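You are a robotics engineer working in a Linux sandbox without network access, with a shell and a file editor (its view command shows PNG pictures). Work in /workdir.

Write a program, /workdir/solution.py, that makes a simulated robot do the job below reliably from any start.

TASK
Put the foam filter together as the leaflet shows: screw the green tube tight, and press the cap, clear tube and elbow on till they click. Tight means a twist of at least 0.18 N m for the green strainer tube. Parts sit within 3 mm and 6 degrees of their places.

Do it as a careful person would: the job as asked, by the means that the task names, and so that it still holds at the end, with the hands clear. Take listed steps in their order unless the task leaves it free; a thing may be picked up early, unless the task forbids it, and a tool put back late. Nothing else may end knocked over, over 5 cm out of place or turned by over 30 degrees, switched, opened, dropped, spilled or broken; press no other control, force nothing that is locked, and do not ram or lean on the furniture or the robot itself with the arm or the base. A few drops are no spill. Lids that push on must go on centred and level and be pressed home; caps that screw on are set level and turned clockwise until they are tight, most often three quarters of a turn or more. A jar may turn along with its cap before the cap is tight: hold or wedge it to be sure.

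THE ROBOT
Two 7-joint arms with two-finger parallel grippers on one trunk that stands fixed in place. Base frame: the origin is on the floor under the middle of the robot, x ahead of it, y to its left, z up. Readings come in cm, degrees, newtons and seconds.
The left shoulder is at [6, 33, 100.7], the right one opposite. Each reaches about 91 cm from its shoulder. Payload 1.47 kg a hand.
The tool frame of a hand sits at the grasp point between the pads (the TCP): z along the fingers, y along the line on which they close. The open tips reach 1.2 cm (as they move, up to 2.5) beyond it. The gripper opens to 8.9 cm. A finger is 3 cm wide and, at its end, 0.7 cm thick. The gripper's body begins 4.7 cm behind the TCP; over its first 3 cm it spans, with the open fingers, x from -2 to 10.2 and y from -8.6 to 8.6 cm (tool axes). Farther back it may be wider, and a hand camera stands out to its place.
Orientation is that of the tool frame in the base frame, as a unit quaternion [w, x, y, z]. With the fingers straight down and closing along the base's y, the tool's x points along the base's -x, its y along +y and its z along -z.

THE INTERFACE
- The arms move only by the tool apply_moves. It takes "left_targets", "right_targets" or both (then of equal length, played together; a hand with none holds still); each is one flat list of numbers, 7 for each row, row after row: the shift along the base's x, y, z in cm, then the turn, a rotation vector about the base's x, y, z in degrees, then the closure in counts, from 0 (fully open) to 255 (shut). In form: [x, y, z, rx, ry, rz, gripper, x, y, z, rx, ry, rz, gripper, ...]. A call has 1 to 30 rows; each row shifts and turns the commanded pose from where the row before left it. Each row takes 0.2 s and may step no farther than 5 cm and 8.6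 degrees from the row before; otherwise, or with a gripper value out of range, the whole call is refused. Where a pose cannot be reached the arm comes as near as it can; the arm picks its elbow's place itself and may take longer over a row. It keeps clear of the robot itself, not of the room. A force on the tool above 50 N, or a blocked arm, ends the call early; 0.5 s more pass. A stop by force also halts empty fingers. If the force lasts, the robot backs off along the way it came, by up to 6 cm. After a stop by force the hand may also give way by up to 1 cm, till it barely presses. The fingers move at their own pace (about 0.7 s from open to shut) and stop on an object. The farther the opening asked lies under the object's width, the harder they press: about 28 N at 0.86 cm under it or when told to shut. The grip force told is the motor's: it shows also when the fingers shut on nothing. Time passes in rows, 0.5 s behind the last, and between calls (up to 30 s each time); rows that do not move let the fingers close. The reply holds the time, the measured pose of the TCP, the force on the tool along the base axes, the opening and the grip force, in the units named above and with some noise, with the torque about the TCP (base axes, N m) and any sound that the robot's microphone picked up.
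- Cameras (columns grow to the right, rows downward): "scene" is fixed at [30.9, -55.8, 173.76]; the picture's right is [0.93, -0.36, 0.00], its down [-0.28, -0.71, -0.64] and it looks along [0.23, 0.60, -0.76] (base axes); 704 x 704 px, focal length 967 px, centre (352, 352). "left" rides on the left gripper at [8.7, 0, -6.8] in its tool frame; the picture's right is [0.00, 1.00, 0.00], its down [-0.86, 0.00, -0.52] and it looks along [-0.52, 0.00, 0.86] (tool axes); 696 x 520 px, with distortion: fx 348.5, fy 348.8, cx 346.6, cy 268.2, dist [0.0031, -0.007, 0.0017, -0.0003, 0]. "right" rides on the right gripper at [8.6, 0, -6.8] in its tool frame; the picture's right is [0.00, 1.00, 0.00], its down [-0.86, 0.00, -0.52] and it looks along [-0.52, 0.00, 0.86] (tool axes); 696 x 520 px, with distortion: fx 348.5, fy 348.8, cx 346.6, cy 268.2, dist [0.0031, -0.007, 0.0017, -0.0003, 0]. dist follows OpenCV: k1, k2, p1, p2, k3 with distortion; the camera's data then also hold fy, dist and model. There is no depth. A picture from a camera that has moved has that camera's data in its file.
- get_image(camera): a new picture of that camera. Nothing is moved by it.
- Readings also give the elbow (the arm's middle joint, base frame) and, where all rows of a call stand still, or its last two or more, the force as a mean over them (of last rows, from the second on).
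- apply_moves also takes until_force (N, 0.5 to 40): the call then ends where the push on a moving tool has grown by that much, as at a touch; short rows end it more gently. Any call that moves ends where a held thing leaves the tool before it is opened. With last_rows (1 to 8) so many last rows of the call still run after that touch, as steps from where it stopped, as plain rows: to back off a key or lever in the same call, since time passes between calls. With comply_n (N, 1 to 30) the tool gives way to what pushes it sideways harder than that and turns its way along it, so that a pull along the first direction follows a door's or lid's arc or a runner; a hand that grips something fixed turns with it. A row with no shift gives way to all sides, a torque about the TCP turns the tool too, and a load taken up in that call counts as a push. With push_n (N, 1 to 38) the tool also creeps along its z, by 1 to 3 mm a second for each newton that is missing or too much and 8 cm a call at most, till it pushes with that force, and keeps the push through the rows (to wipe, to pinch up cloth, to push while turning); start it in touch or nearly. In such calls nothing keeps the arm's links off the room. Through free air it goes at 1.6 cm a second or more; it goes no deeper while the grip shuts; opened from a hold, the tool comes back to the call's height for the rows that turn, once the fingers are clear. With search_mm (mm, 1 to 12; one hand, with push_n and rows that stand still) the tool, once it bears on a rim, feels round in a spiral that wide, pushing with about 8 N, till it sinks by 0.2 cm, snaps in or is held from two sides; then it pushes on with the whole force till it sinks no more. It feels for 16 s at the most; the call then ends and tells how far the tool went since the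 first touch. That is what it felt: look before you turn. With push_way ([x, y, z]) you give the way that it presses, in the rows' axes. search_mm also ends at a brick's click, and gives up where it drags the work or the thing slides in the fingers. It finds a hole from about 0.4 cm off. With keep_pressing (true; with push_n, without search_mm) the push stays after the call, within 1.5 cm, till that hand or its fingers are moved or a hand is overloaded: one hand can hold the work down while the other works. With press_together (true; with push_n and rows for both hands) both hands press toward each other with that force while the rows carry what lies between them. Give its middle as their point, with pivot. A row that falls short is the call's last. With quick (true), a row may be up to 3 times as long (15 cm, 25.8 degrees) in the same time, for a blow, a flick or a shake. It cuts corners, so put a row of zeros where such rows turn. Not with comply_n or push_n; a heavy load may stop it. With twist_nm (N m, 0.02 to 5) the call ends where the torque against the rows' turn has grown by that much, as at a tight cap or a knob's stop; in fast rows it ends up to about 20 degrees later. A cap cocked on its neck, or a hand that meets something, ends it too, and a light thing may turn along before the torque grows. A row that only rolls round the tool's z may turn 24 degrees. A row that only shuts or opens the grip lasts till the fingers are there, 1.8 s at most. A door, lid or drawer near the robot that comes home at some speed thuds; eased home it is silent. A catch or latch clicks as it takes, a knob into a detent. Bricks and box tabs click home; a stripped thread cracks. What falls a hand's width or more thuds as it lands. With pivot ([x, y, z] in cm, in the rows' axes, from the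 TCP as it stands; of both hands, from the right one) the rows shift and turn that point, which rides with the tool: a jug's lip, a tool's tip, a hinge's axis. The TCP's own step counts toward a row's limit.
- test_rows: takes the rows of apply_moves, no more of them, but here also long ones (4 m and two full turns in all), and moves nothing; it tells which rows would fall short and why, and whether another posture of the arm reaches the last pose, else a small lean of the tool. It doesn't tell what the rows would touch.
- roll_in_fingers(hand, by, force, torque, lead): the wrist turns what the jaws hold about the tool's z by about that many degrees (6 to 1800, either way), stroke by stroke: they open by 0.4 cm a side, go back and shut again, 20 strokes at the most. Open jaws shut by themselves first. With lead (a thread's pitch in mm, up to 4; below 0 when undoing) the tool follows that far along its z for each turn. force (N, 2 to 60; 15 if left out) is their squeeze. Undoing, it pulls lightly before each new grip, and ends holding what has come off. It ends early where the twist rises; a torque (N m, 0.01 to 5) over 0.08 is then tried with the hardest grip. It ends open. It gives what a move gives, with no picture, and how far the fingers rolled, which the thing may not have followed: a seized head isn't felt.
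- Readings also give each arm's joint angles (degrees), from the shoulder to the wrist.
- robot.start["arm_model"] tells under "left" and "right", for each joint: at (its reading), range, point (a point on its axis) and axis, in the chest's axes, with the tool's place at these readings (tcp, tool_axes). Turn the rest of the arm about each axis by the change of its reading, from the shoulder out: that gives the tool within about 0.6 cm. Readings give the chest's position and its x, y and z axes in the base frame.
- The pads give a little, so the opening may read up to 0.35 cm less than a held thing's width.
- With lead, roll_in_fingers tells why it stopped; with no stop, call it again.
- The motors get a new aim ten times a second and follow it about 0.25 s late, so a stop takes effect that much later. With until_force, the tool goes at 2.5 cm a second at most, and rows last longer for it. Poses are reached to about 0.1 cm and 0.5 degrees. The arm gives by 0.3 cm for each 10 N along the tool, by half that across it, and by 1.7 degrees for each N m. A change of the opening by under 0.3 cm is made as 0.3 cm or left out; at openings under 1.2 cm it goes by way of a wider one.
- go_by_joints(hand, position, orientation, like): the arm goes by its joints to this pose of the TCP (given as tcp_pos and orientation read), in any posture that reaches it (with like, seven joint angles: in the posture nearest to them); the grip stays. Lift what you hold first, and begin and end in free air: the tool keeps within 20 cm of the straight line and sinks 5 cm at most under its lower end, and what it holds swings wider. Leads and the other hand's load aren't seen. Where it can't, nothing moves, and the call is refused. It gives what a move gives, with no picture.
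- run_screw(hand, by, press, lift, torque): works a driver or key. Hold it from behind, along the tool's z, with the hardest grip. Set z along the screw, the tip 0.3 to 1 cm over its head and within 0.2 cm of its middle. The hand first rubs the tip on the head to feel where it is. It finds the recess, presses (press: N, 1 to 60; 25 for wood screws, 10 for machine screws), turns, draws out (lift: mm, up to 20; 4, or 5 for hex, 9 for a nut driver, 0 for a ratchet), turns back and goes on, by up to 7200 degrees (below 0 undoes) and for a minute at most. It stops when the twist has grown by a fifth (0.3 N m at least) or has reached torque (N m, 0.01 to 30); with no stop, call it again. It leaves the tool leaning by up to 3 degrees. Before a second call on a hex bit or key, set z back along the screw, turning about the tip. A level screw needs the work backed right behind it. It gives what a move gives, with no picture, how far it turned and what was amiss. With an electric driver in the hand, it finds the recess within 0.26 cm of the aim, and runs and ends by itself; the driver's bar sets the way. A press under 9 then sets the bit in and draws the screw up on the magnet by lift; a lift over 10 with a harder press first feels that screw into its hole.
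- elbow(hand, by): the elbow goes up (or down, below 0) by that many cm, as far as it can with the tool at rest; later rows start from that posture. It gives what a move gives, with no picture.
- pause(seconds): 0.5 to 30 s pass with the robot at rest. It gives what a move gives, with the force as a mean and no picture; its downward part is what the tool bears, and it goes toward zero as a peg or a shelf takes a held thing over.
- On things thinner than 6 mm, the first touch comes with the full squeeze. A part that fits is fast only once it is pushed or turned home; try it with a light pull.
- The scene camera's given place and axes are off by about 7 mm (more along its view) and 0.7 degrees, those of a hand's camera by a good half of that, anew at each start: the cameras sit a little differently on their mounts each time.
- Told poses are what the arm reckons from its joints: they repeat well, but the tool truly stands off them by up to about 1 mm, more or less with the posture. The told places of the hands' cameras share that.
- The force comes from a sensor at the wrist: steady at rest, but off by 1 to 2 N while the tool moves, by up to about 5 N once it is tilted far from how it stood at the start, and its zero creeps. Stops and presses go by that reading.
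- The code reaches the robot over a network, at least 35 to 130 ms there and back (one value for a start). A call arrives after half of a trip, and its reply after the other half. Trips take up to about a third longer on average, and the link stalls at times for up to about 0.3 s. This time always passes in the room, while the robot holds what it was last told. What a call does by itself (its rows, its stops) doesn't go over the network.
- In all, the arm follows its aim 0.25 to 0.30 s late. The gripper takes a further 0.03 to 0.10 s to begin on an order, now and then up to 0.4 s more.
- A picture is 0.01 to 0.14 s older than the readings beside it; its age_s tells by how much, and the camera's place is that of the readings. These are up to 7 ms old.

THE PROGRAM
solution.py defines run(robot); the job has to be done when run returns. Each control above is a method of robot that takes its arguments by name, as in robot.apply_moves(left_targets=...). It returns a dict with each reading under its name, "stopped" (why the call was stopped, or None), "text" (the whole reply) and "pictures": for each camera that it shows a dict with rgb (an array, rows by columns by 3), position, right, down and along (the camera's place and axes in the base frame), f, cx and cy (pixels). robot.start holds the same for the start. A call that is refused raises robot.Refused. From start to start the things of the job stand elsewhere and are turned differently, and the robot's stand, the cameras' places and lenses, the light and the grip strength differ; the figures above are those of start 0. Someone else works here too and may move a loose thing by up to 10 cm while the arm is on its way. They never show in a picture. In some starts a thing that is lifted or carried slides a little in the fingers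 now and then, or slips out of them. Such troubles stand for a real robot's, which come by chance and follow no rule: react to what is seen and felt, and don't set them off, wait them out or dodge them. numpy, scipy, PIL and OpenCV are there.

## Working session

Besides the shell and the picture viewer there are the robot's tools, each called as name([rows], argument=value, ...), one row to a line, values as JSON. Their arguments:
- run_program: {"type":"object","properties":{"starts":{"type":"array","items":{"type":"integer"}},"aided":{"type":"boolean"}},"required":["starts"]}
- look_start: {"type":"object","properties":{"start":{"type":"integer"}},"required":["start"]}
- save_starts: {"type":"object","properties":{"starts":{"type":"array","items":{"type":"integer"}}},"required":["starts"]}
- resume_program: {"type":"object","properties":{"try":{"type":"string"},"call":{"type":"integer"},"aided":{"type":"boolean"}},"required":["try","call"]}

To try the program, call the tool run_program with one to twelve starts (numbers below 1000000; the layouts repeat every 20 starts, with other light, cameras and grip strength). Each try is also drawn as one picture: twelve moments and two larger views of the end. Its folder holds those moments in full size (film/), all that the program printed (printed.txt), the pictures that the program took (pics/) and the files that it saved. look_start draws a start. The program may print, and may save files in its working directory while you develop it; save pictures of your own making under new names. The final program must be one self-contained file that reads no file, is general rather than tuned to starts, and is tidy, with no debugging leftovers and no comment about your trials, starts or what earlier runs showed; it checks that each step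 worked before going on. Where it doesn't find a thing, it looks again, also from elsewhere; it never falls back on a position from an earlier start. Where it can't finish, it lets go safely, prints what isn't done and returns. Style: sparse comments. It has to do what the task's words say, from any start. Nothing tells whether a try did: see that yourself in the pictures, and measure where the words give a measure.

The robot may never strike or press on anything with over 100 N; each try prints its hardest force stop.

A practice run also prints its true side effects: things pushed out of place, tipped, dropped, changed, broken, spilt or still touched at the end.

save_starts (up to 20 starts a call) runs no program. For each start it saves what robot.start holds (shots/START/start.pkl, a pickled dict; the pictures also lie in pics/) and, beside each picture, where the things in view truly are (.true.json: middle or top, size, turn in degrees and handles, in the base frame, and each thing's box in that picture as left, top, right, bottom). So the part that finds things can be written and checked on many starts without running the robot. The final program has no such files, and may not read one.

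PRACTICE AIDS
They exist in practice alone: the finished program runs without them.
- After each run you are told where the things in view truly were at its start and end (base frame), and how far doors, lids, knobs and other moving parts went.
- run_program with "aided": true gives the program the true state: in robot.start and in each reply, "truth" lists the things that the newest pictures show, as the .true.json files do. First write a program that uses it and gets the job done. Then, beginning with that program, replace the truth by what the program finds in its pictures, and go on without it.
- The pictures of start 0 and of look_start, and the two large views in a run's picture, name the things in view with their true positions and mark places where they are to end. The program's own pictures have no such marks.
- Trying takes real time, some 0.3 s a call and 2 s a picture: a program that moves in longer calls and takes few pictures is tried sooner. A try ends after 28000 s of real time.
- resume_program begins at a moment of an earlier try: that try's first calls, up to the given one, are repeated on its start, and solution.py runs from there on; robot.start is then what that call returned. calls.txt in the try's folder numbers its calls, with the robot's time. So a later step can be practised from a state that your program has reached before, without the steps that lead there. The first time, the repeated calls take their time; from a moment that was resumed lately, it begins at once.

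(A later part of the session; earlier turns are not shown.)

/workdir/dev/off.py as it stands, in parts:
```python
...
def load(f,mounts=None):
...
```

```bash
cd /workdir && cat dev/hooks.py dev/mock.py dev/off.py; ls runs | tail -20; ls runs/012_start21
```

```text
# ================= dev hooks
import pickle, time, traceback
np.set_printoptions(precision=2, suppress=True, linewidth=220)
_N = {'weighted filter foot':'foot','ceramic bead cartridge':'cartridge','coarse black foam ring':'black ring','medium blue foam ring':'blue ring','fine yellow foam ring':'yellow ring','blue air stone':'air stone','green strainer tube':'green tube','black filter cap':'cap','clear lift tube':'clear tube','black outlet elbow':'elbow'}
class _D: log = None; n = 0; calls = 0; clock = 0; T = {}; fresh = set(); state = {}; depth = 0; job = None; tag = ''
def L(*a):
    if _D.log is None: _D.log = open('log.txt', 'w')
    print('%5.0f c%d' % (_D.clock, _D.calls), ' ' * _D.depth, *a, file=_D.log, flush=True)
def _true(k):
    t = _D.T[k]; p = np.array([*t['centre'][:2], t['foot_top_z'][0]])
    return p - (spin(t['yaw']) @ [0.7, 0, 0] if k == 'elbow' else 0)
def _fmt(x):
    if isinstance(x, Body):
        s = f'<{x.name} {x.place} t{x.tilt():.1f}' + ('' if x.shape.round else f' h{x.heading():.0f}')
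        if x.name in _D.T: s += f' ERR{"" if x.name in _D.fresh else "?"} {x.place - _true(x.name)} T{_D.T[x.name]["tilt"]}' + (f' H{_D.T[x.name]["yaw"]}' if x.name in ('cap', 'elbow') else '')
        return s + '>'
    if isinstance(x, Rating): return 'R%s' % np.array(x)
    if isinstance(x, Step): return x.name
    if isinstance(x, Hand): return x.side
    if isinstance(x, View): return 'v%d' % x.n
    if isinstance(x, Pose): return f'P{x.tcp}'
    if isinstance(x, (list, tuple)): return '(' + ' '.join(_fmt(y) for y in x) + ')'
    if isinstance(x, (float, np.floating)): return '%.2f' % x
    if callable(x): return ''
    return str(x)
class _Robot:
    def __init__(s, r): s.r = r; s.start = r.start; s.Refused = r.Refused; _D.state = r.start; _D.clock = r.start.get('clock', 0)
    def __getattr__(s, k):
        def call(**kw):
            o = getattr(s.r, k)(**kw); _D.calls += 1
            if 'clock' in o: _D.clock = o['clock']; _D.state = o
            if k == 'get_image':
                _D.n += 1; _D.fresh = set()
                for t in o.get('truth', []):
                    if t['name'] in _N:
                        n = _N[t['name']]; old = _D.T.get(n); _D.T[n] = t; _D.fresh.add(n)
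                        if old and _D.job and (n in _D.job.loose or n == 'foot') and np.linalg.norm(np.subtract(old['centre'], t['centre'])) > 0.25: L('!! MOVED', n, old['centre'], t['centre'], t['foot_top_z'], 'tilt', t['tilt'], 'yaw', old['yaw'], t['yaw'])
                for h in _D.job.hands:
                    if h.load and h.load.name in _D.fresh:
                        t = _D.T[h.load.name]; rel = h.pose.tool.T @ (np.array(t['centre']) - h.pose.tcp)
                        old = getattr(_D, 'rel', None)
                        if old and old[0] == h.load.name and (np.linalg.norm(rel - old[1]) > 0.22 or abs(t['tilt'] - old[2]) > 2): L('!! SLID', h.load.name, 'tool', rel - old[1], 'world', h.pose.tool @ (rel - old[1]), 'tilt', old[2], t['tilt'], 'gap', h.gap, h.squeeze)
                        _D.rel = (h.load.name, rel, t['tilt'])
                d = dict(o); d['state'] = {a: b for a, b in _D.state.items() if a not in ('pictures', 'truth', 'text', 'arm_model')}
                if _D.job: d['mounts'] = {h.side: h.mount.copy() for h in _D.job.hands}
                pic = dict(d['pictures'][kw['camera']]); pic['png'] = cv2.imencode('.png', pic.pop('rgb'))[1]; d['pictures'] = {kw['camera']: pic}
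                pickle.dump(d, open(f'snap_{_D.n:03d}_{kw["camera"]}_{_D.tag}.pkl', 'wb'))
            else:
                for l in o.get('text', '').split('\n'):
                    if not l.startswith(('left_', 'right_', 'clock', 'chest')) and 'joints allow' not in l: L('TEXT', l[:170])
                if _D.tag in ('press', 'screw', 'lower') and k == 'apply_moves':
                    h = 'left' if 'left_targets' in kw else 'right'
                    L('  .', o[h + '_tcp_pos'], 'F', o.get(h + '_mean force', o[h + '_contact_force']), 'Mz', o[h + '_moment'][2], 'gap', o[h + '_finger_gap'], o[h + '_finger_force'])
            return o
        return call
def _trace(owner, name, args=True, before=False, after=None):
    f = owner[name] if isinstance(owner, dict) else getattr(owner, name)
    def g(*a, **kw):
        shown = _fmt(a[0 if isinstance(owner, dict) else 1:]) if args else ''
        if before: L(name, shown)
        tag, _D.tag = _D.tag, (name if before or name == 'lower' else _D.tag); _D.depth += 1; t = time.process_time()
        try: r = f(*a, **kw)
        except Trouble as e: L('TROUBLE in', name, e); raise
        finally: _D.depth -= 1; _D.tag = tag
        t = time.process_time() - t
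        if not before or r is not None or after: L(name, '' if before else shown, '->', _fmt(r), after(a) if after else '', '%.1fs' % t if t > 1 else '')
        return r
    if isinstance(owner, dict): owner[name] = g
    else: setattr(owner, name, g)
_view = Hand.view
def _v(s):
    v = _view(s); v.n = _D.n; return v
Hand.view = _v
_lift = Job.lift
def _l(s, h, b):
    t = _D.T.get(b.name)
    if t: _D.rel = (b.name, h.pose.tool.T @ (np.array(t['centre']) - h.pose.tcp), t['tilt'])
    return _lift(s, h, b)
Job.lift = _l
_init = Job.__init__
def _i(s, r): _init(s, r); _D.job = s
Job.__init__ = _i
for _n in ('fit', 'survey', 'pick', 'put_on', 'inspect', 'screw', 'press', 'turn_cap', 'seek', 'recover'):
    if hasattr(Job, _n): _trace(Job, _n, before=True)
for _n in ('plan', 'stance', 'sweep_round'): _trace(Job, _n, args=False)
_trace(Job, 'calibrate', after=lambda a: str(a[1].mount))
_trace(Job, 'find_stack', args=False, after=lambda a: _fmt([b for b in a[0].stack() if b.name == a[2]]))
_trace(Hand, 'lower'); _trace(Hand, 'work_down'); _trace(Hand, 'untwist', after=lambda a: str(a[0].joints))
_trace(Hand, 'grip', after=lambda a: f'gap {a[0].gap} {a[0].squeeze} J{a[0].joints.round()}')
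_bm = best_match
def best_match(views, *a, **kw):
    r = _bm(views, *a, **kw)
    if _D.tag != 'survey' or len(views) > 1 or kw.get('keep'): L('match', _fmt(views), _fmt(r))
    return r
_trace(globals(), 'nipple_bearing', args=False)
_run = run
def run(robot):
    try: _run(_Robot(robot))
    except Exception: L(traceback.format_exc()); raise
    finally: L('END', {k: (t['centre'], t['foot_top_z'][0], t['tilt'], t['yaw']) for k, t in _D.T.items()})
# kinematic mock with stubbed vision: catches python errors and shows the plans
import sys,glob,json,pickle
exec(''.join(open(f).read() for f in sorted(glob.glob('/workdir/src/[a-z]_*.py'))))
N={'weighted filter foot':'foot','ceramic bead cartridge':'cartridge','coarse black foam ring':'black ring','medium blue foam ring':'blue ring','fine yellow foam ring':'yellow ring','blue air stone':'air stone','green strainer tube':'green tube','black filter cap':'cap','clear lift tube':'clear tube','black outlet elbow':'elbow'}
class Fake:
    Refused=Exception
    def __init__(s,n):
        s.start=pickle.load(open(f'/workdir/shots/{n}/start.pkl','rb')); s.o={k:v for k,v in s.start.items() if k not in('pictures','arm_model')}; s.o['text']=''; s.rows=0; s.calls=0; s.pics=0; s.turn=0; s.n=0
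    def apply_moves(s,left_targets=None,right_targets=None,**kw):
        h='left' if left_targets else 'right'; rows=np.reshape(left_targets or right_targets,(-1,7)); s.rows+=len(rows); s.calls+=1
        assert len(rows)<=30 and np.linalg.norm(rows[:,:3],axis=1).max()<=5 and np.linalg.norm(rows[:,3:6],axis=1).max()<=8.6
        R=Rotation.from_quat(np.roll(s.o[h+'_orientation'],-1)).as_matrix()
        for r in rows: R=turn(r[3:6])@R
        s.o[h+'_tcp_pos']=s.o[h+'_tcp_pos']+rows[:,:3].sum(0); s.o[h+'_orientation']=np.roll(Rotation.from_matrix(R).as_quat(),1)
        g=8.9*(1-rows[-1,6]/255); s.o[h+'_finger_gap']=max(g,cur[0].width-.1); s.o['stopped']=None; s.o[h+'_moment']=[0,0,-.2*s.n*0+0]
        if 'twist_nm' in kw:
            s.turn-=rows[:,5].sum()
            if s.turn>1220: s.o['stopped']='twist'
        if s.turn>1220 and -1.5<rows[0,5]<-.5: s.o[h+'_moment']=[0,0,.3]
        s.n+=1; s.o['text']='heard: snap' if s.n%5==0 else ''
        return dict(s.o)
    def go_by_joints(s,hand,position,orientation,like):
        s.o[hand+'_tcp_pos']=np.array(position); s.o[hand+'_orientation']=orientation; s.o[hand+'_joint angles']=like; return dict(s.o)
    def test_rows(s,**kw): return {}
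good=Rating(1,1,1); cur=[STEPS[0]]
def best_match(views,seeds,*a,**k): return (T[seeds[0].name] if len(seeds)>3 else seeds[0]).moved(),good
def sweep(views,poses,*a,**k): return T[poses[0].name].moved(),good
def scan(*a,**k): return 1,np.zeros(3)
def refine(*a,**k): pass
def rate(*a,**k): return good
nb=[0]
def nipple_bearing(v,c):
    return nb[0]
def V(s):
    s.robot.pics+=1; v=type('V',(),{})(); v.eye=s.pose.tcp; return v
Hand.view=V; Job.calibrate=lambda *a:None
def wrapm(name,f):
    g=getattr(Job,name)
    def w(s,*a,**k): r=g(s,*a,**k); f(s,a,r); return r
    setattr(Job,name,w)
out=[]
_fit=Job.fit
def fit(s,step): cur[0]=step; out.append('| '+step.name[:5]); _fit(s,step)
Job.fit=fit
wrapm('plan',lambda s,a,r:out.append('%s%d/%d/%d'%(r[0].side[0],r[1],r[2],r[3])))
wrapm('sweep_round',lambda s,a,r:out.append('S%s%d:%d..%d'%(r[0].side[0],*r[1:])))
wrapm('press',lambda s,a,r:out.append('P'))
wrapm('stance',lambda s,a,r:out.append('%s%d'%(r[0].side[0],r[2])) if cur[0].name in PRESSES else 0)
wrapm('turn_cap',lambda s,a,r:nb.__setitem__(0,nb[0]+a[1]))
for n in map(int,sys.argv[1:]):
    T={}
    for f in glob.glob(f'/workdir/shots/{n}/pics/*.true.json'):
        for t in json.load(open(f))['things']:
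            if t['name'] in N: k=N[t['name']]; T[k]=Body(k,np.array([*t['centre'][:2],t['foot_top_z'][0]])-(k=='elbow')*np.array([.7,0,0]),spin(t['yaw']*(k=='elbow')))
    out.clear(); nb[0]=-70; r=Fake(n); run(r); print(n,' '.join(out),'time',r.rows*.2+r.calls*.7,'pics',r.pics)
import sys,glob,pickle,time,numpy as np,cv2
exec(''.join(open(f).read() for f in sorted(glob.glob('/workdir/src/[a-z]_*.py'))))
NAMES={'weighted filter foot':'foot','ceramic bead cartridge':'cartridge','coarse black foam ring':'black ring','medium blue foam ring':'blue ring','fine yellow foam ring':'yellow ring','blue air stone':'air stone','green strainer tube':'green tube','black filter cap':'cap','clear lift tube':'clear tube','black outlet elbow':'elbow'}
np.set_printoptions(precision=2,suppress=True,linewidth=200)
def tbody(t):
    k=NAMES[t['name']]; y=t['yaw'] if k in('elbow','cap') else 0
    p=np.array([*t['centre'][:2],t['foot_top_z'][0]])
    if k=='elbow': p-=spin(y)@[0.7,0,0]
    return Body(k,p,spin(y))
def load(f,mounts=None):
    o=pickle.load(open(f,'rb')); cam,P=list(o['pictures'].items())[0]; st=o['state']
    if 'png' in P: P['rgb']=cv2.imdecode(P['png'],1)
    if mounts is None: mounts=o.get('mounts')
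    q=st[cam+'_orientation']
    v=View(P,np.zeros(6) if mounts is None else mounts[cam],np.array(st[cam+'_tcp_pos']),Rotation.from_quat([*q[1:],q[0]]).as_matrix(),st[cam+'_finger_gap'])
    v.cam=cam; v.f=f; v.rgb=P['rgb']; v.st=st; v.tcp=np.array(st[cam+'_tcp_pos']); v.tool=Rotation.from_quat([*q[1:],q[0]]).as_matrix(); v.gap=st[cam+'_finger_gap']
    v.truth={NAMES[t['name']]:tbody(t) for t in o.get('truth',[]) if t['name'] in NAMES}; v.raw=o.get('truth',[])
    return v
def tile(v,bodies,others=(),n=400,text='',gam=.7,pad=10):
    U=np.vstack([v.outline(b,[*bodies,*others])[1] for b in bodies]); c=(U.max(0)+U.min(0))/2; h=(U.max(0)-U.min(0)).max()/2+pad; sc=n/2/h
    M=np.array([[sc,0,n/2-sc*c[0]],[0,sc,n/2-sc*c[1]]])
    t=cv2.warpAffine(v.rgb,M,(n,n),flags=cv2.INTER_CUBIC); t=(255*(t/255.)**gam).astype('uint8')
    fr=cv2.warpAffine(v.free,M,(n,n))>.5; e=cv2.Canny(fr.astype('uint8')*255,50,100)>0; t[e]=(0,255,255)
    for u in U: cv2.circle(t,tuple(np.round((u-c)*sc+n/2).astype(int)),1,(255,0,0),-1)
    cv2.putText(t,text,(2,14),0,.45,(255,0,255)); return t
def sheet(tiles,cols=4,out='/tmp/m.png'):
    tiles=list(tiles)
    while len(tiles)%cols: tiles.append(np.zeros_like(tiles[0]))
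    cv2.imwrite(out,np.vstack([np.hstack(tiles[i:i+cols]) for i in range(0,len(tiles),cols)])[...,::-1])
def calib_truth(views,mount,names=None):
    """bundle adjustment, seeded from the truth"""
    B={}
    for v in views:
        for k,b in v.truth.items():
            if k not in('clear tube',) and (names is None or k in names): B.setdefault(k,b.moved())
    marks=[]
    for v in views:
        for k,b in B.items():
            others=list(B.values())
            if v.rate(b,others).share<.6 or np.linalg.norm(b.place-v.eye)>52: continue
            f,r=best_match([v],[b],others,(1.6,1.6),(1,1,.5,.05,.05,10))
            if merit(r)>.4: marks.append(v.marks(f,others,2)._replace(body=b))
    plays=[Play([b],(1,1,.01,.05,.05,10 if not b.shape.round else .01)) for b in B.values()]
    for s in (20,8,3,1.5,1): adjust(marks,plays,s,mount)
    refine(views,plays,reaches=(2,1.5,1.5),mount=mount)
    return B

def snap(run,n,mounts=None): return load(glob.glob(f'/workdir/runs/{run}/snap_{n:03d}*')[0],mounts)
009_start13
010_start1
010_start11
010_start14
010_start16
010_start2
010_start9
011_start0
011_start13
011_start14
012_start21
012_start22
012_start23
012_start25
012_start27
012_start29
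012_start31
012_start32
012_start34
012_start36
calls.txt
film
film.png
log.txt
pics
printed.txt
snap_001_left_survey.pkl
snap_002_right_survey.pkl
snap_003_left_survey.pkl
snap_004_left_survey.pkl
snap_005_right_survey.pkl
snap_006_right_survey.pkl
snap_007_right_seek.pkl
snap_008_right_seek.pkl
snap_009_left_pick.pkl
snap_010_left_pick.pkl
snap_011_left_pick.pkl
snap_012_left_put_on.pkl
snap_013_left_put_on.pkl
snap_014_left_inspect.pkl
snap_015_left_inspect.pkl
snap_016_right_pick.pkl
snap_017_right_pick.pkl
snap_018_right_pick.pkl
snap_019_right_put_on.pkl
snap_020_right_put_on.pkl
snap_021_right_inspect.pkl
snap_022_right_inspect.pkl
snap_023_right_inspect.pkl
snap_024_right_inspect.pkl
snap_025_left_pick.pkl
snap_026_left_pick.pkl
snap_027_left_pick.pkl
snap_028_left_put_on.pkl
snap_029_left_put_on.pkl
snap_030_left_inspect.pkl
snap_031_left_inspect.pkl
snap_032_left_pick.pkl
snap_033_left_pick.pkl
snap_034_left_pick.pkl
snap_035_left_put_on.pkl
snap_036_left_put_on.pkl
snap_037_left_inspect.pkl
snap_038_left_inspect.pkl
snap_039_left_pick.pkl
snap_040_left_pick.pkl
snap_041_left_pick.pkl
snap_042_left_put_on.pkl
snap_043_left_put_on.pkl
snap_044_left_inspect.pkl
snap_045_left_inspect.pkl
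snap_046_right_pick.pkl
snap_047_right_pick.pkl
snap_048_right_pick.pkl
snap_049_right_put_on.pkl
snap_050_right_put_on.pkl
snap_051_right_inspect.pkl
snap_052_right_inspect.pkl
snap_053_right_pick.pkl
snap_054_right_pick.pkl
snap_055_right_pick.pkl
snap_056_right_put_on.pkl
snap_057_right_put_on.pkl
snap_058_right_inspect.pkl
snap_059_right_inspect.pkl
snap_060_right_inspect.pkl
snap_061_right_inspect.pkl
snap_062_right_inspect.pkl
snap_063_right_inspect.pkl
snap_064_right_pick.pkl
solution.py
```

View /workdir/start0/pics/000_scene.png

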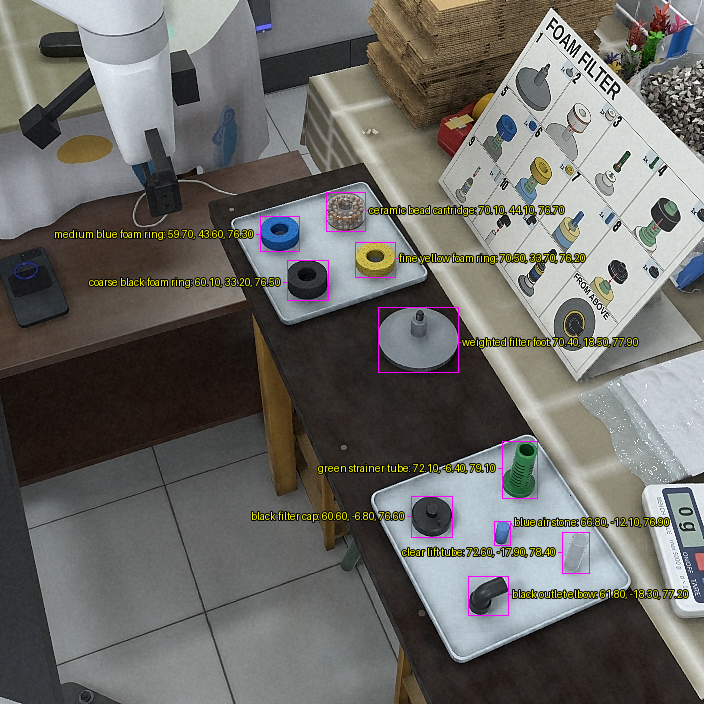

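```bash
cd /workdir && for s in 21 29 23 32 34; do echo "=== $s"; grep -v '  \. ' runs/012_start$s/log.txt | grep -B14 -A3 'out of reach' | cut -c1-230 | head -40; done
```

```text
=== 21
  432 c267    grip (1.90) -> None gap 1.9 0.1 J[ 10.  21.  24. 115. -38.   7.  30.] 
  434 c269    lower (90.73) -> 0.04  
  441 c274    TEXT heard: snap
  445 c277    grip (1.90) -> None gap 1.9 0.1 J[ 20.  23.  12. 116. -46.   0.  38.] 
  446 c278   press  -> True  
  446 c278   inspect (cap)
  446 c278    stance  -> (right 35.53 40)  
  448 c282    find_stack  -> True (<green tube [59.68  5.31 79.6 ] t0.0 ERR [-0.02 -0.09  0.  ] T0>) 
  448 c282    match (v62 v63) (<cap [59.69  5.3  86.1 ] t0.4 ERR [-0.01 -0.1  -0.  ] T0 H34.0> R[1.   0.72 0.98])
  448 c282   inspect  -> (<cap [59.69  5.3  86.1 ] t0.4 ERR [-0.01 -0.1  -0.  ] T0 H34.0> (v62 v63))  
  448 c282   nipple_bearing  -> 32.00  
  448 c282  fit (clear tube)
  448 c282   pick (clear tube)
  448 c282    plan  -> (right 8.70 40 35.51)  
  453 c285    TEXT right hand out of reach, approached as far as the arm can: row 2 (row 2: joint 5, 7 at its end (1 is at the shoulder); short by 3.3 cm and 1.0 degrees)
  453 c285    TROUBLE in pick the right arm fell short
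  453 c285   TROUBLE in fit the right arm fell short
  460 c287  untwist () -> None [ 22.7 -26.4 -19.8 134.  -14.   44.5  10.6] 
=== 29
   48 c22     match (v9 v10) (<cartridge [54.02 16.48 75.54] t0.0 ERR [ 0.02 -0.02  0.14] T0> R[1.   0.48 0.87])
   55 c27     match (v11 v12) (<cartridge [ 59.84 -22.07  75.5 ] t0.0 ERR [  5.84 -38.57   0.1 ] T0> R[0.92 0.18 0.2 ])
   60 c31     match (v13 v14) (<cartridge [60.88  2.37 75.48] t0.0 ERR [  6.88 -14.13   0.08] T0> R[1.   0.17 0.42])
   67 c35     match (v15 v16) (<cartridge [54.11 16.57 75.36] t0.0 ERR [ 0.11  0.07 -0.04] T0> R[0.92 0.45 0.89])
   75 c40     match (v17 v18) (<cartridge [53.97 16.42 75.44] t0.0 ERR [-0.03 -0.08  0.04] T0> R[1.   0.52 0.91])
   75 c40    plan  -> (left -79.07 40 -38.61)  
   79 c44    match (v19 v20) (<cartridge [53.93 16.46 75.42] t0.0 ERR [-0.07 -0.04  0.02] T0> R[1.   0.65 0.81])
   83 c46    lower (78.46) -> -0.03  
   86 c48    grip (5.20) -> None gap 5.44 17.0 J[ 129.  -41. -121.  132.   18.   18.  -98.] 
   88 c50    match (v21) (<cartridge [53.98 16.41 78.64] t0.0 ERR [-0.02  0.01  0.04] T0> R[0.83 0.63 0.46])
   88 c50   pick  -> left  4.6s
   88 c50   put_on (left cartridge)
   90 c52    match (v22) (<cartridge [52.52 -4.14 83.52] t0.2 ERR [ 0.02 -0.04  0.02] T0> R[0.83 0.64 0.41])
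   90 c52    find_stack  -> True (<foot [57.33 -8.23 75.  ] t0.0 ERR [ 0.03 -0.03  0.  ] T0>) 
   92 c53    TEXT left hand out of reach, approached as far as the arm can: row 3 (row 3: joint 1 at its end (1 is at the shoulder); short by 1.1 cm and 0.0 degrees)
   92 c53    TROUBLE in put_on the left arm fell short
   92 c53   TROUBLE in fit the left arm fell short
   96 c54  Traceback (most recent call last):
=== 23
   81 c47   put_on (left green tube)
   84 c49    match (v17) (<green tube [49.52 17.33 83.38] t0.2 ERR [ 0.02  0.03 -0.02] T1> R[0.58 0.75 0.99])
   84 c49    find_stack  -> True (<foot [55.65 15.18 75.  ] t0.0 ERR [-0.05 -0.02  0.  ] T0>) 
   85 c51    match (v18) (<green tube [55.71 15.23 82.51] t0.2 ERR [0.01 0.03 0.01] T1> R[0.58 0.71 0.99])
   90 c54     lower (85.93) -> 0.15  
   90 c54    work_down (85.93 0.60) -> True  
   91 c55    grip (3.67) -> None gap 3.67 0.1 J[  3.  11.  22. 147.  21. -18. -19.] 
   92 c56   inspect (green tube)
   92 c56    stance  -> (left -19.75 40)  
   96 c60    find_stack  -> True (<foot [55.59 15.12 75.  ] t0.0 ERR [-0.01 -0.08  0.  ] T0>) 
   96 c60    match (v19 v20) (<green tube [55.61 15.15 80.  ] t0.2 ERR [ 0.01 -0.05  0.  ] T0> R[1.   0.81 0.99])
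   96 c60   inspect  -> (<green tube [55.61 15.15 80.  ] t0.2 ERR [ 0.01 -0.05  0.  ] T0> (v19 v20))  
   96 c60   screw (green tube)
   96 c60    sweep_round  -> (left 40 -69.83 30.17)  
   97 c61    TEXT left hand out of reach, approached as far as the arm can: row 1 (row 1: the arm can't take that pose from this posture; short by 0.2 cm and 5.0 degrees)
   97 c61    TROUBLE in screw the left arm fell short
   97 c61   TROUBLE in fit the left arm fell short
   98 c62  TEXT left hand out of reach, approached as far as the arm can: row 1 (row 1: the arm can't take that pose from this posture; short by 2.2 cm and 2.0 degrees)
   98 c62  Traceback (most recent call last):
  File "solution.py", line 1275, in run
    try: _run(_Robot(robot))
=== 32
   96 c58    match (v20) (<green tube [53.37 10.19 82.55] t0.0 ERR [-0.03 -0.01  0.05] T0> R[0.62 0.68 0.99])
  100 c61      TEXT stopped in row 6 (right hand): the force on the tool changed by as much as was asked; the commanded pose now lies on the row's line, as far along as the tool got
  101 c62      TEXT stopped in row 3 (right hand): the force on the tool changed by as much as was asked; the commanded pose now lies on the row's line, as far along as the tool got
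  101 c62     lower (85.89) -> 0.78  
  105 c65     lower (85.89) -> 0.22  
  105 c65    work_down (85.89 0.60) -> True  
  107 c66    grip (3.67) -> None gap 3.68 0.0 J[ 42.  25.   2. 123.   9.  -8.  -8.] 
  108 c67   inspect (green tube)
  112 c68    stance  -> (left -25.72 40)  
  115 c72    find_stack  -> True (<foot [53.44 10.09 75.  ] t0.0 ERR [ 0.04 -0.01  0.  ] T0>) 
  115 c72    match (v21 v22) (<green tube [53.45 10.1  80.03] t0.1 ERR [0.05 0.   0.03] T0> R[1.   0.86 0.99])
  115 c72   inspect  -> (<green tube [53.45 10.1  80.03] t0.1 ERR [0.05 0.   0.03] T0> (v21 v22))  
  115 c72   screw (green tube)
  115 c72    sweep_round  -> (left 40 -75.78 24.22)  
  117 c73    TEXT left hand out of reach, approached as far as the arm can: row 1 (row 1: the arm can't take that pose from this posture; short by 0.1 cm and 6.0 degrees)
  117 c73    TROUBLE in screw the left arm fell short
  117 c73   TROUBLE in fit the left arm fell short
  119 c74  END {'foot': ([53.4, 10.1, 77.9], 75.0, 0, 153.0), 'cartridge': ([53.4, 10.0, 78.3], 77.0, 0, -119.0), 'black ring': ([43.1, 26.7, 76.5], 75.4, 0, -88.0), 'blue ring': ([42.7, 37.1, 76.3], 75.4, 0, -88.0), 'yellow ring'
=== 34
  155 c89    find_stack  -> True (<foot [50.58 -4.17 75.  ] t0.0 ERR [0.18 0.03 0.  ] T0>) 
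  157 c91    match (v34) (<green tube [50.6  -4.12 82.54] t0.3 ERR [0.2  0.08 0.14] T0> R[0.63 0.67 0.99])
  161 c94      TEXT stopped in row 7 (right hand): the force on the tool changed by as much as was asked; the commanded pose now lies on the row's line, as far along as the tool got
  162 c95      TEXT stopped in row 3 (right hand): the force on the tool changed by as much as was asked; the commanded pose now lies on the row's line, as far along as the tool got
  162 c95     lower (85.95) -> 0.31  
  162 c95    work_down (85.95 0.60) -> True  
  164 c96    grip (3.67) -> None gap 3.64 0.1 J[ 55.  12. -28. 146. -26. -19.  24.] 
  165 c97   inspect (green tube)
  165 c97    stance  -> (right 32.89 40)  
  168 c101    find_stack  -> True (<foot [50.51 -4.2  75.  ] t0.0 ERR [ 0.11 -0.    0.  ] T0>) 
  168 c101    match (v35 v36) (<green tube [50.52 -4.18 80.02] t0.1 ERR [0.12 0.02 0.02] T0> R[1.   0.79 0.99])
  168 c101   inspect  -> (<green tube [50.52 -4.18 80.02] t0.1 ERR [0.12 0.02 0.02] T0> (v35 v36))  
  168 c101   screw (green tube)
  168 c101    sweep_round  -> (right 40 -17.10 82.90)  
  169 c102    TEXT right hand out of reach, approached as far as the arm can: row 1 (row 1: the arm can't take that pose from this posture; short by 0.2 cm and 5.0 degrees)
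  169 c102    TROUBLE in screw the right arm fell short
  169 c102   TROUBLE in fit the right arm fell short
  173 c103  END {'foot': ([50.4, -4.2, 77.9], 75.0, 0, 125.0), 'cartridge': ([50.3, -4.3, 78.3], 77.0, 0, -141.0), 'black ring': ([41.2, 14.5, 76.5], 75.4, 0, -87.0), 'blue ring': ([40.7, 24.9, 76.3], 75.4, 0, -87.0), 'yellow ring
```

```bash
cd /workdir && python3 -c "
import pickle
s=pickle.load(open('shots/0/start.pkl','rb'))
import pprint
pprint.pprint(s['arm_model'],width=200)
print([k for k in s])
"; ls shots
```

```text
{'left': {'at': [78.57, -34.31, -43.26, 115.34, -22.7, 90.92, -139.79],
          'axis': [[0.0, 0.0, -1.0], [0.9802, 0.1983, 0.0], [0.1117, -0.5525, -0.826], [0.6016, 0.6992, -0.3863], [-0.7627, 0.6465, -0.0176], [0.6466, 0.7628, -0.0004], [-0.0009, 0.0013, 1.0]],
          'point': [[6.0, 33.0, 0.0], [6.0, 33.0, 0.0], [2.73, 49.19, 24.2], [6.88, 46.81, 26.36], [34.84, 27.03, 34.11], [34.84, 27.03, 34.11], [40.65, 22.1, 24.42]],
          'range': [[-175.0, 175.0], [-116.0, 118.0], [-175.0, 175.0], [-3.0, 181.0], [-175.0, 175.0], [-95.0, 178.0], [-175.0, 175.0]],
          'slides': [False, False, False, False, False, False, False],
          'tcp': [40.66, 22.08, 9.44],
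          'tool_axes': [[-1.0, 0.0014, -0.0009], [0.0014, 1.0, -0.0013], [0.0009, -0.0013, -1.0]]},
 'right': {'at': [-49.18, -15.88, 14.87, 119.16, 4.15, 76.27, 144.15],
           'axis': [[0.0, 0.0, 1.0], [0.7567, 0.6537, 0.0], [-0.1789, 0.207, 0.9618], [0.57, 0.8186, -0.0702], [0.7875, -0.5687, -0.2377], [0.5855, 0.8107, 0.0002], [-0.0002, 0.0004, -1.0]],
           'point': [[6.0, -33.0, 0.0], [6.0, -33.0, 0.0], [0.76, -26.93, 28.18], [4.97, -29.75, 29.57], [33.76, -49.85, 28.94], [33.76, -49.85, 28.94], [39.92, -54.29, 19.23]],
           'range': [[-175.0, 175.0], [-116.0, 118.0], [-175.0, 175.0], [-3.0, 181.0], [-175.0, 175.0], [-95.0, 178.0], [-175.0, 175.0]],
           'slides': [False, False, False, False, False, False, False],
           'tcp': [39.91, -54.29, 4.25],
           'tool_axes': [[-1.0, -0.0002, 0.0002], [-0.0002, 1.0, 0.0004], [-0.0002, 0.0004, -1.0]]}}
['stopped', 'text', 'clock', 'left_tcp_pos', 'left_orientation', 'left_contact_force', 'left_moment', 'left_finger_gap', 'left_finger_force', 'left_joint angles', 'left_elbow', 'right_tcp_pos', 'right_orientation', 'right_contact_force', 'right_moment', 'right_finger_gap', 'right_finger_force', 'right_joint angles', 'right_elbow', 'chest position', 'chest axes', 'pictures', 'arm_model']
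0
1
10
11
12
13
14
15
16
17
18
19
2
3
4
5
6
7
8
9
```

```bash
cd /workdir && head -12 runs/012_start23/calls.txt | cut -c1-400; sed -n 58,64p runs/012_start23/calls.txt | cut -c1-600; python3 - <<'E'
import pickle,glob,numpy as np
for r,ns in (('012_start23',range(14,21)),('012_start32',range(20,23)),('012_start34',range(34,37)),('012_start29',range(17,23)),('012_start21',range(50,65))):
    for n in ns:
        f=glob.glob(f'runs/{r}/snap_{n:03d}*')[0]; o=pickle.load(open(f,'rb')); s=o['state']; h=list(o['pictures'])[0]
        print(r,n,h,f.split('_',4)[-1][:-4],s[h+'_tcp_pos'],np.round(s[h+'_joint angles']).astype(int),np.round(s[h+'_elbow']).astype(int))
E
```

```text
1 3.8 s go_by_joints
2 7.8 s go_by_joints
3 7.8 s get_image
4 8.0 s get_image
5 24.6 s apply_moves
6 24.6 s get_image
7 27.6 s apply_moves
8 27.7 s get_image
9 29.9 s apply_moves
10 32.3 s apply_moves
11 32.3 s get_image
12 35.4 s apply_moves
58 94.2 s get_image
59 95.5 s apply_moves
60 95.6 s get_image
61 96.6 s apply_moves
62 97.7 s apply_moves
012_start23 14 left pick [52.42, -5.32, 88.47] [ 47  18   0 126  48  -6 -42] [ 16  23 127]
012_start23 15 left pick [57.45, -9.34, 87.39] [ 52  29  -8 112  43  -1 -37] [ 18  19 124]
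012_start23 16 left pick [57.45, -9.32, 84.65] [ 48  32  -2 111  48  -4 -42] [ 20  18 123]
012_start23 17 left put_on [49.06, 17.41, 89.46] [ -6  -7  18 158 -32 -13  27] [  7  32 130]
012_start23 18 left put_on [55.23, 15.34, 88.59] [  2   6  23 146  21 -13 -19] [ 14  31 129]
012_start23 19 left inspect [49.98, 17.28, 91.58] [  4  -8  28 149  74  -5 -62] [  6  30 130]
012_start23 20 left inspect [55.93, 15.1, 90.53] [ 16   4  12 142  45  -8 -38] [ 13  30 130]
012_start32 20 right put_on [53.03, 9.9, 88.59] [ 45  22  -1 122   9  -4  -8] [ 17 -22 126]
012_start32 21 left inspect [47.92, 12.86, 91.56] [ 26 -10  -1 158  -4  -8   3] [  6  33 130]
012_start32 22 left inspect [53.8, 9.94, 90.68] [ 24   3   0 145  -5  -8   4] [ 12  30 130]
012_start34 34 right put_on [50.24, -4.33, 88.64] [ 53   7 -26 145 -29 -14  26] [ 13 -28 129]
012_start34 35 right inspect [45.51, -7.5, 91.67] [ 63  -9 -43 148 -78  -3  66] [  9 -35 130]
012_start34 36 right inspect [50.83, -3.97, 90.58] [ 39   4 -12 143 -33  -8  28] [ 12 -29 129]
012_start29 17 left seek [59.01, 16.96, 95.53] [ 53   7 -34 118 -10  40  40] [ 13  28 129]
012_start29 18 left seek [54.35, 22.0, 93.45] [ 77 -18 -67 143  35  15 -72] [  9  41 129]
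012_start29 19 left pick [52.79, 22.99, 83.46] [ 112  -32 -111  134   21   30 -101] [ 17  47 125]
012_start29 20 left pick [53.8, 16.68, 82.45] [ 124  -35 -114  133   20   22  -95] [ 21  46 123]
012_start29 21 left pick [53.85, 16.72, 81.66] [ 125  -36 -116  132   19   21  -95] [ 21  46 123]
012_start29 22 left put_on [52.21, -3.93, 86.54] [ 175  -40 -116  116   82  -36  -95] [ 27  30 122]
012_start21 50 right put_on [59.29, 5.14, 93.15] [  0  24  34 113 -50  10  39] [ 22 -30 126]
012_start21 51 right inspect [54.65, 1.8, 91.69] [  0  15  30 126 -54   2  45] [ 18 -30 128]
012_start21 52 right inspect [60.0, 5.53, 90.63] [  4  28  30 111 -57   8  45] [ 24 -29 124]
012_start21 53 right pick [38.79, -17.01, 83.34] [  16   -7   -6  155 -113   -8   99] [  8 -33 130]
012_start21 54 right pick [44.69, -14.2, 82.18] [  18    6   -6  142 -111   -7  100] [ 14 -31 129]
012_start21 55 right pick [44.75, -14.23, 81.71] [   6    7    8  140 -122   -6  111] [ 15 -31 129]
012_start21 56 right put_on [54.18, 1.55, 92.93] [  7  12  28 123 -16  17  12] [ 16 -29 128]
012_start21 57 right put_on [59.56, 5.29, 91.87] [ 13  24  24 108 -22  21  16] [ 22 -27 126]
012_start21 58 right inspect [54.72, 1.84, 93.12] [ 14  11  18 129 -28   0  23] [ 16 -29 129]
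012_start21 59 right inspect [59.98, 5.51, 92.05] [ 19  23  15 114 -29   5  23] [ 21 -27 126]
012_start21 60 right inspect [54.64, 1.83, 93.12] [  5  12  27 128 -36   2  29] [ 16 -30 128]
012_start21 61 right inspect [60.05, 5.57, 92.05] [ 12  24  21 113 -40   6  32] [ 22 -28 126]
012_start21 62 right inspect [54.72, 1.71, 93.09] [  7  12  24 128 -36   1  30] [ 16 -29 128]
012_start21 63 right inspect [59.93, 5.62, 92.2] [ 11  24  22 112 -42   7  33] [ 22 -28 126]
012_start21 64 right pick [49.82, -26.08, 87.04] [   7   -1    0  137 -171   -4  170] [ 11 -32 130]
```

```bash
cd /workdir && cat > dev/ik.py <<'E'
import pickle,glob,numpy as np
from scipy.spatial.transform import Rotation as Ro
np.set_printoptions(precision=1,suppress=True,linewidth=200)
AM=pickle.load(open('/workdir/shots/0/start.pkl','rb'))['arm_model']
CH=np.array([0,0,100.7])
def fk(side,q):
    m=AM[side]; R=np.eye(3); t=np.zeros(3); ax=[]; pt=[]
    for a,p,d in zip(m['axis'],m['point'],np.radians(np.array(q)-m['at'])):
        a=np.array(a)/np.linalg.norm(a); p=np.array(p); ax.append(R@a); pt.append(R@p+t+CH)
        r=Ro.from_rotvec(a*d).as_matrix(); t=R@(p-r@p)+t; R=R@r
    tcp=R@m['tcp']+t+CH; tool=R@np.array(m['tool_axes']).T
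    ax=np.array(ax); pt=np.array(pt)
    J=np.vstack([np.cross(ax,tcp-pt).T*np.pi/180,ax.T])
    return tcp,tool,J,pt
def ik(side,q,tcp,tool,W=np.ones(7),it=6,lam=1e-4):
    q=np.array(q,float)
    for _ in range(it):
        p,R,J,_=fk(side,q); e=np.r_[tcp-p,np.degrees(Ro.from_matrix(tool@R.T).as_rotvec())]
        if abs(e).max()<1e-3: break
        JW=J*W; q+=W*(JW.T@np.linalg.solve(JW@JW.T+lam*np.eye(6),e))
    return q
def line(side,q,tcp,tool,n=12,**k):
    p,R,_,_=fk(side,q); rv=Ro.from_matrix(tool@R.T).as_rotvec()
    for s in np.linspace(0,1,n+1)[1:]: q=ik(side,q,p+s*(tcp-p),Ro.from_rotvec(s*rv).as_matrix()@R,**k)
    return q
def null(side,q):
    return np.linalg.svd(fk(side,q)[2])[2][-1]
if __name__=='__main__':
  for r in ('012_start22','012_start31','012_start21'):
    fs=sorted(glob.glob(f'/workdir/runs/{r}/snap_*')); S=[(pickle.load(open(f,'rb')),f) for f in fs]
    for (a,fa),(b,fb) in zip(S,S[1:]):
        h=list(a['pictures'])[0]
        if h!=list(b['pictures'])[0]: continue
        qa,qb=(np.array(x['state'][h+'_joint angles']) for x in (a,b))
        pa,Ra,_,_=fk(h,qa); pb,Rb,_,_=fk(h,qb)
        if not(5<np.linalg.norm(pa-pb)<8 and Ro.from_matrix(Ra@Rb.T).magnitude()<.05): continue
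        q=line(h,qa,pb,Rb); print(r[-2:],h[0],qa.round(),'d',(qb-qa).round(),'real-model',(qb-q).round())
E
python3 dev/ik.py | head -70
```

```text
22 l [  4.  29. -11. 120. -42. -12.  40.] d [-10.  10.  12. -16.   1.   8.  -4.] real-model [ 0. -0. -0.  0.  1. -0. -0.]
22 l [ 10.  37.  13. 101. -43.   4.  34.] d [ -0.  13.   4. -20.   4.   8.  -8.] real-model [ 0. -0. -0.  0.  0. -0. -0.]
22 l [ 10.  50.  18.  81. -39.  12.  27.] d [  2. -11.  -7.  18.  -2.  -9.   7.] real-model [ 1. -0. -1.  0.  2. -0. -1.]
22 l [ 12.  39.  11.  99. -41.   4.  33.] d [ -0.  14.   5. -20.   4.   9.  -8.] real-model [ 0. -0. -0.  0.  0. -0. -0.]
22 r [  3.  19.   2. 125. -46.  -5.  40.] d [ -6.  11.   8. -15.   5.   6.  -6.] real-model [ 0. -0. -0.  0.  1. -0. -0.]
22 r [  6.  34.  18. 101. -41.   8.  32.] d [  2.  12.   2. -18.   3.   7.  -6.] real-model [ 0. -0. -0.  0.  1. -0. -0.]
22 r [  8.  46.  20.  83. -38.  15.  26.] d [ -3. -13.   0.  17.   1.  -4.   2.] real-model [ 1. -0. -1.  0.  1. -0. -1.]
22 r [  5.  33.  20. 100. -38.  11.  28.] d [  3.  13.   1. -20.   2.   7.  -5.] real-model [ 0. -0. -0.  0.  0. -0. -0.]
22 r [  8.  46.  21.  80. -35.  18.  23.] d [  9. -16. -14.  22.  21. -11. -12.] real-model [ 13.  -2. -13.   2.  23.  -3. -17.]
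22 r [ 17.  31.   7. 102. -14.   7.  10.] d [  1.  13.   0. -20.   1.   7.  -2.] real-model [ 0. -0. -0.  0.  0. -0. -0.]
22 l [ 34.  20. -30. 142. -29. -23.  29.] d [-14.   8.  13. -16.  -7.   5.   6.] real-model [-0. -0.  0.  0.  1.  0. -1.]
22 l [  6.  31.  20. 100. -33.  12.  24.] d [  3.  13.   0. -19.   2.   7.  -5.] real-model [ 0. -0. -0.  0.  0. -0. -0.]
22 l [  9.  44.  20.  81. -31.  19.  19.] d [ -1. -12.  -3.  19.  -1.  -9.   4.] real-model [ 1. -0. -1.  0.  1. -0. -1.]
22 l [  8.  33.  17. 100. -32.  10.  23.] d [  2.  14.   2. -20.  -1.   8.  -2.] real-model [-1.  0.  1. -0. -2.  0.  1.]
22 l [ 32.  21. -40. 144. -36. -26.  37.] d [-12.   8.  12. -15.  -6.   4.   6.] real-model [-0. -0.  1.  0.  1.  0. -1.]
22 l [  3.  32.  22. 101. -38.  12.  28.] d [  4.  13.  -0. -20.   2.   7.  -4.] real-model [ 0. -0. -0.  0.  0. -0. -0.]
22 l [  8.  45.  22.  81. -36.  19.  24.] d [ -2. -11.  -2.  18.  -1.  -8.   4.] real-model [ 1. -0. -1.  0.  1. -0. -1.]
22 l [  5.  34.  20.  99. -37.  11.  27.] d [  3.  14.   1. -20.   3.   8.  -5.] real-model [ 0. -0. -0.  0.  0. -0. -0.]
22 l [ 10.  32.  -9. 118. -40. -12.  37.] d [ -8.  10.  10. -16.  -3.   8.   1.] real-model [-1.  0.  1. -1. -4.  0.  3.]
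22 l [  3.  32.  23. 100. -39.  12.  29.] d [  4.  13.   0. -19.   2.   7.  -5.] real-model [ 0. -0. -0.  0.  0. -0. -0.]
22 l [  7.  45.  23.  81. -37.  19.  24.] d [ -3. -11.  -1.  18.  -4.  -7.   6.] real-model [-1.  0.  1. -0. -2.  0.  1.]
22 l [  4.  34.  22.  99. -41.  12.  30.] d [  3.  13.   1. -20.   3.   8.  -6.] real-model [ 0. -0. -0.  0.  0. -0. -0.]
22 r [  9.  17.  -3. 142.  -3. -19.   2.] d [ -1.   9.   1. -14.   0.   5.   1.] real-model [-0. -0.  0.  0.  0.  0. -0.]
22 r [ 24.  27.   1. 104.  -4.  10.   3.] d [ -0.  13.   0. -19.   0.   6.  -1.] real-model [-0.  0.  0. -0. -0.  0.  0.]
22 r [23. 39.  2. 85. -3. 16.  2.] d [-1. -9.  1. 18.  0. -9. -1.] real-model [-0.  0.  0. -0. -0.  0.  0.]
22 r [ 22.  30.   3. 102.  -3.   7.   2.] d [  1.  13.  -1. -20.  -0.   8.   1.] real-model [-0.  0.  0. -0. -0.  0.  0.]
22 r [ 19.  13.  -7. 152.  -5. -24.   5.] d [ -2.  10.   2. -14.  -2.   4.   2.] real-model [-0. -0.  0.  0.  0.  0. -0.]
22 r [ 21.  28.   4. 104.  -6.   9.   4.] d [  1.  13.  -1. -19.  -0.   6.   0.] real-model [-0.  0.  0. -0. -0.  0.  0.]
22 r [22. 41.  3. 85. -6. 15.  5.] d [ -1. -12.   1.  17.   0.  -6.  -0.] real-model [-0.  0.  0. -0. -0.  0.  0.]
22 r [ 21.  29.   4. 102.  -6.   9.   4.] d [  1.  13.  -1. -20.   0.   7.   0.] real-model [ 0. -0. -0.  0.  0. -0. -0.]
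22 r [22. 42.  3. 82. -6. 16.  4.] d [ -4. -13.   3.  20.  -5.  -7.   4.] real-model [-3.  0.  3. -0. -5.  0.  4.]
22 r [ 18.  29.   6. 102. -12.   9.   8.] d [  1.  13.   0. -20.   0.   7.  -1.] real-model [ 0. -0. -0.  0.  0. -0. -0.]
22 r [ 19.  42.   7.  82. -11.  16.   7.] d [ -1. -13.  -0.  20.  -0.  -7.   1.] real-model [ 0. -0. -0.  0.  0. -0. -0.]
22 r [ 18.  29.   6. 102. -11.   9.   8.] d [  1.  13.  -0. -20.   0.   7.  -1.] real-model [ 0. -0. -0.  0.  0. -0. -0.]
22 r [  2.  18.  -2. 132. -11. -10.  10.] d [ -2.  11.   3. -15.   0.   5.  -1.] real-model [ 0. -0. -0.  0.  0. -0. -0.]
22 r [ 16.  25.   9. 103. -11.  13.   8.] d [  2.  13.  -1. -19.  -0.   6.  -1.] real-model [ 0. -0. -0.  0.  0. -0. -0.]
22 r [ 18.  38.   8.  83. -11.  19.   7.] d [ -2. -13.   1.  16.   1.  -3.   0.] real-model [ 0. -0. -0.  0.  0. -0. -0.]
22 r [ 16.  25.   9.  99. -10.  16.   7.] d [  2.  14.  -1. -20.  -0.   7.  -1.] real-model [ 0. -0. -0.  0.  0. -0. -0.]
22 r [ 18.  39.   8.  79. -11.  23.   7.] d [ -1. -14.  -0.  20.   0.  -7.   1.] real-model [ 0. -0. -0.  0.  0. -0. -0.]
22 r [ 17.  25.   8. 100. -11.  16.   8.] d [  1.  14.   0. -21.   1.   7.  -2.] real-model [ 0. -0. -0.  0.  0. -0. -0.]
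22 r [ 46.  10. -46. 155. -13. -23.  18.] d [-16.  10.  13. -14. -11.   3.  12.] real-model [-0. -0.  0.  0.  0.  0. -0.]
22 r [ 16.  23.  10. 101. -16.  17.  15.] d [  2.  13.  -0. -19.   0.   6.  -2.] real-model [ 0. -0. -0.  0.  0. -0. -0.]
22 r [ 18.  36.   9.  82. -16.  23.  13.] d [ -5. -13.   4.  16.   3.  -2.  -5.] real-model [ 0. -0. -0.  0.  0. -0. -0.]
22 r [ 13.  24.  13.  97. -12.  20.   8.] d [  3.  14.  -2. -20.  -1.   6.  -0.] real-model [ 0. -0. -0.  0.  0. -0. -0.]
22 r [ 16.  38.  12.  77. -14.  26.   8.] d [ -3. -14.   1.  20.   2.  -6.   0.] real-model [ 0. -0. -0.  0.  0. -0. -0.]
22 r [ 13.  24.  13.  98. -12.  19.   8.] d [  3.  14.  -1. -20.  -1.   7.  -0.] real-model [ 0. -0. -0.  0.  0. -0. -0.]
31 l [-15.  13.  -1. 152.  -3. -24.   2.] d [  2.   9.  -1. -14.   3.   4.  -1.] real-model [-0. -0.  0.  0.  0.  0. -0.]
31 l [  4.   7.  10. 150.   8. -17.  -7.] d [  5.  11.  -5. -14.   4.   3.  -4.] real-model [-0.  0.  0. -0.  0. -0. -0.]
31 l [  9.  18.   6. 136.  12. -14. -11.] d [-6. -8.  6. 13. -5. -5.  4.] real-model [ 0. -0. -0.  0. -0.  0.  0.]
31 l [  2.  10.  11. 149.   6. -19.  -7.] d [  6.  10.  -5. -14.   5.   4.  -4.] real-model [-0.  0.  0. -0.  0. -0. -0.]
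31 l [ 38.  19.   1. 128.  14.  -7. -12.] d [  2.  11.  -3. -16.  -1.   5.   2.] real-model [-0. -0.  0.  0. -0. -0.  0.]
31 l [ 12.   1.  -0. 150.   2. -11.  -2.] d [  2.  11.  -2. -13.  -0.   2.   1.] real-model [ 0. -0. -0.  0. -2. -0.  2.]
31 l [ 14.  12.  -2. 137.   1.  -9.  -1.] d [  1. -14.  -2.  11.  -2.   2.   1.] real-model [ 1. -0. -1.  0. -2. -0.  2.]
31 l [ 15.  -1.  -4. 148.  -1.  -8.   1.] d [ -3.  12.   3. -13.   1.   2.  -0.] real-model [-2. -0.  1.  0. -6. -0.  5.]
31 l [ 12.  11.  -0. 135.  -0.  -6.   0.] d [-96.  12.  89.   3. -88.  19.  68.] real-model [ -94.   24.   85.  -10. -101.   20.   79.]
31 l [-84.  23.  89. 138. -88.  13.  68.] d [ 23.  10. -18. -13.  -2.   8.  -2.] real-model [ 0. -0. -0. -0.  0. -0.  0.]
31 l [-126.   22.  105.  158. -100.   12.   77.] d [ 36.   2. -31. -13.   3.   2.  -2.] real-model [ 1. -1. -1. -0.  0. -1.  0.]
31 l [-86.  29.  97. 136. -62.  28.  44.] d [ 25.   2. -22. -13.  -0.   1.  -1.] real-model [ 0. -1. -1.  0.  1. -1. -1.]
31 l [-81.  11.  84. 139. -79.   3.  65.] d [ 26.  16. -21. -14.  -7.  11.   1.] real-model [ 1. -1. -2.  0.  1. -1. -0.]
31 l [-126.   15.   97.  151. -148.    9.  132.] d [ 37.   6. -35. -11.   9.   3. -12.] real-model [ 1. -0. -1. -0. -0. -0.  1.]
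31 l [ -89.   21.   62.  139. -139.   12.  121.] d [  22.  -17.  -13.   31.  145.  -46. -126.] real-model [  61.   -9.  -50.   20.  157.  -42. -142.]
31 l [-67.   4.  49. 171.   6. -33.  -6.] d [ 15.  12. -11. -14.  14.   1. -14.] real-model [ 3. -1. -4.  0. -3.  0.  3.]
31 l [-52.  16.  38. 157.  19. -32. -20.] d [ -8. -12.   4.  14. -13.  -2.  15.] real-model [ 2. -0. -2.  0. -0.  0.  0.]
31 l [-60.   4.  43. 170.   6. -34.  -6.] d [  9.  12.  -6. -14.  13.   2. -14.] real-model [ 0. -0. -0.  0. -0.  0.  0.]
31 l [ 22.  -4. -15. 148. -26.  -4.  21.] d [ -0.  12.   8. -13.  44.   0. -37.] real-model [ 1.  0. -1. -0.  2.  0. -2.]
31 l [ 22.   8.  -7. 136.  18.  -4. -15.] d [-3. -9.  4. 12. -0. -3.  0.] real-model [-2.  0.  2. -0.  3.  0. -3.]
31 l [ 19.  -1.  -3. 148.  18.  -7. -15.] d [ -4.  12.   3. -13.  -1.   2.   1.] real-model [-3. -0.  2.  1. -9. -0.  8.]
31 l [-16.  13.  13. 155.   6. -28.  -7.] d [  4.   9.  -3. -14.   3.   4.  -3.] real-model [ 0. -0. -0.  0. -0.  0.  0.]
31 l [ 25.  -4. -15. 149. -11.  -5.   8.] d [ -1.  13.   7. -14.  34.   1. -27.] real-model [-5. -0.  4.  1. -8. -0.  7.]
31 l [ 24.   8.  -8. 135.  23.  -4. -19.] d [ -2. -10.   3.  12.  -1.  -3.   1.] real-model [-2.  0.  2. -0.  2.  0. -1.]
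```

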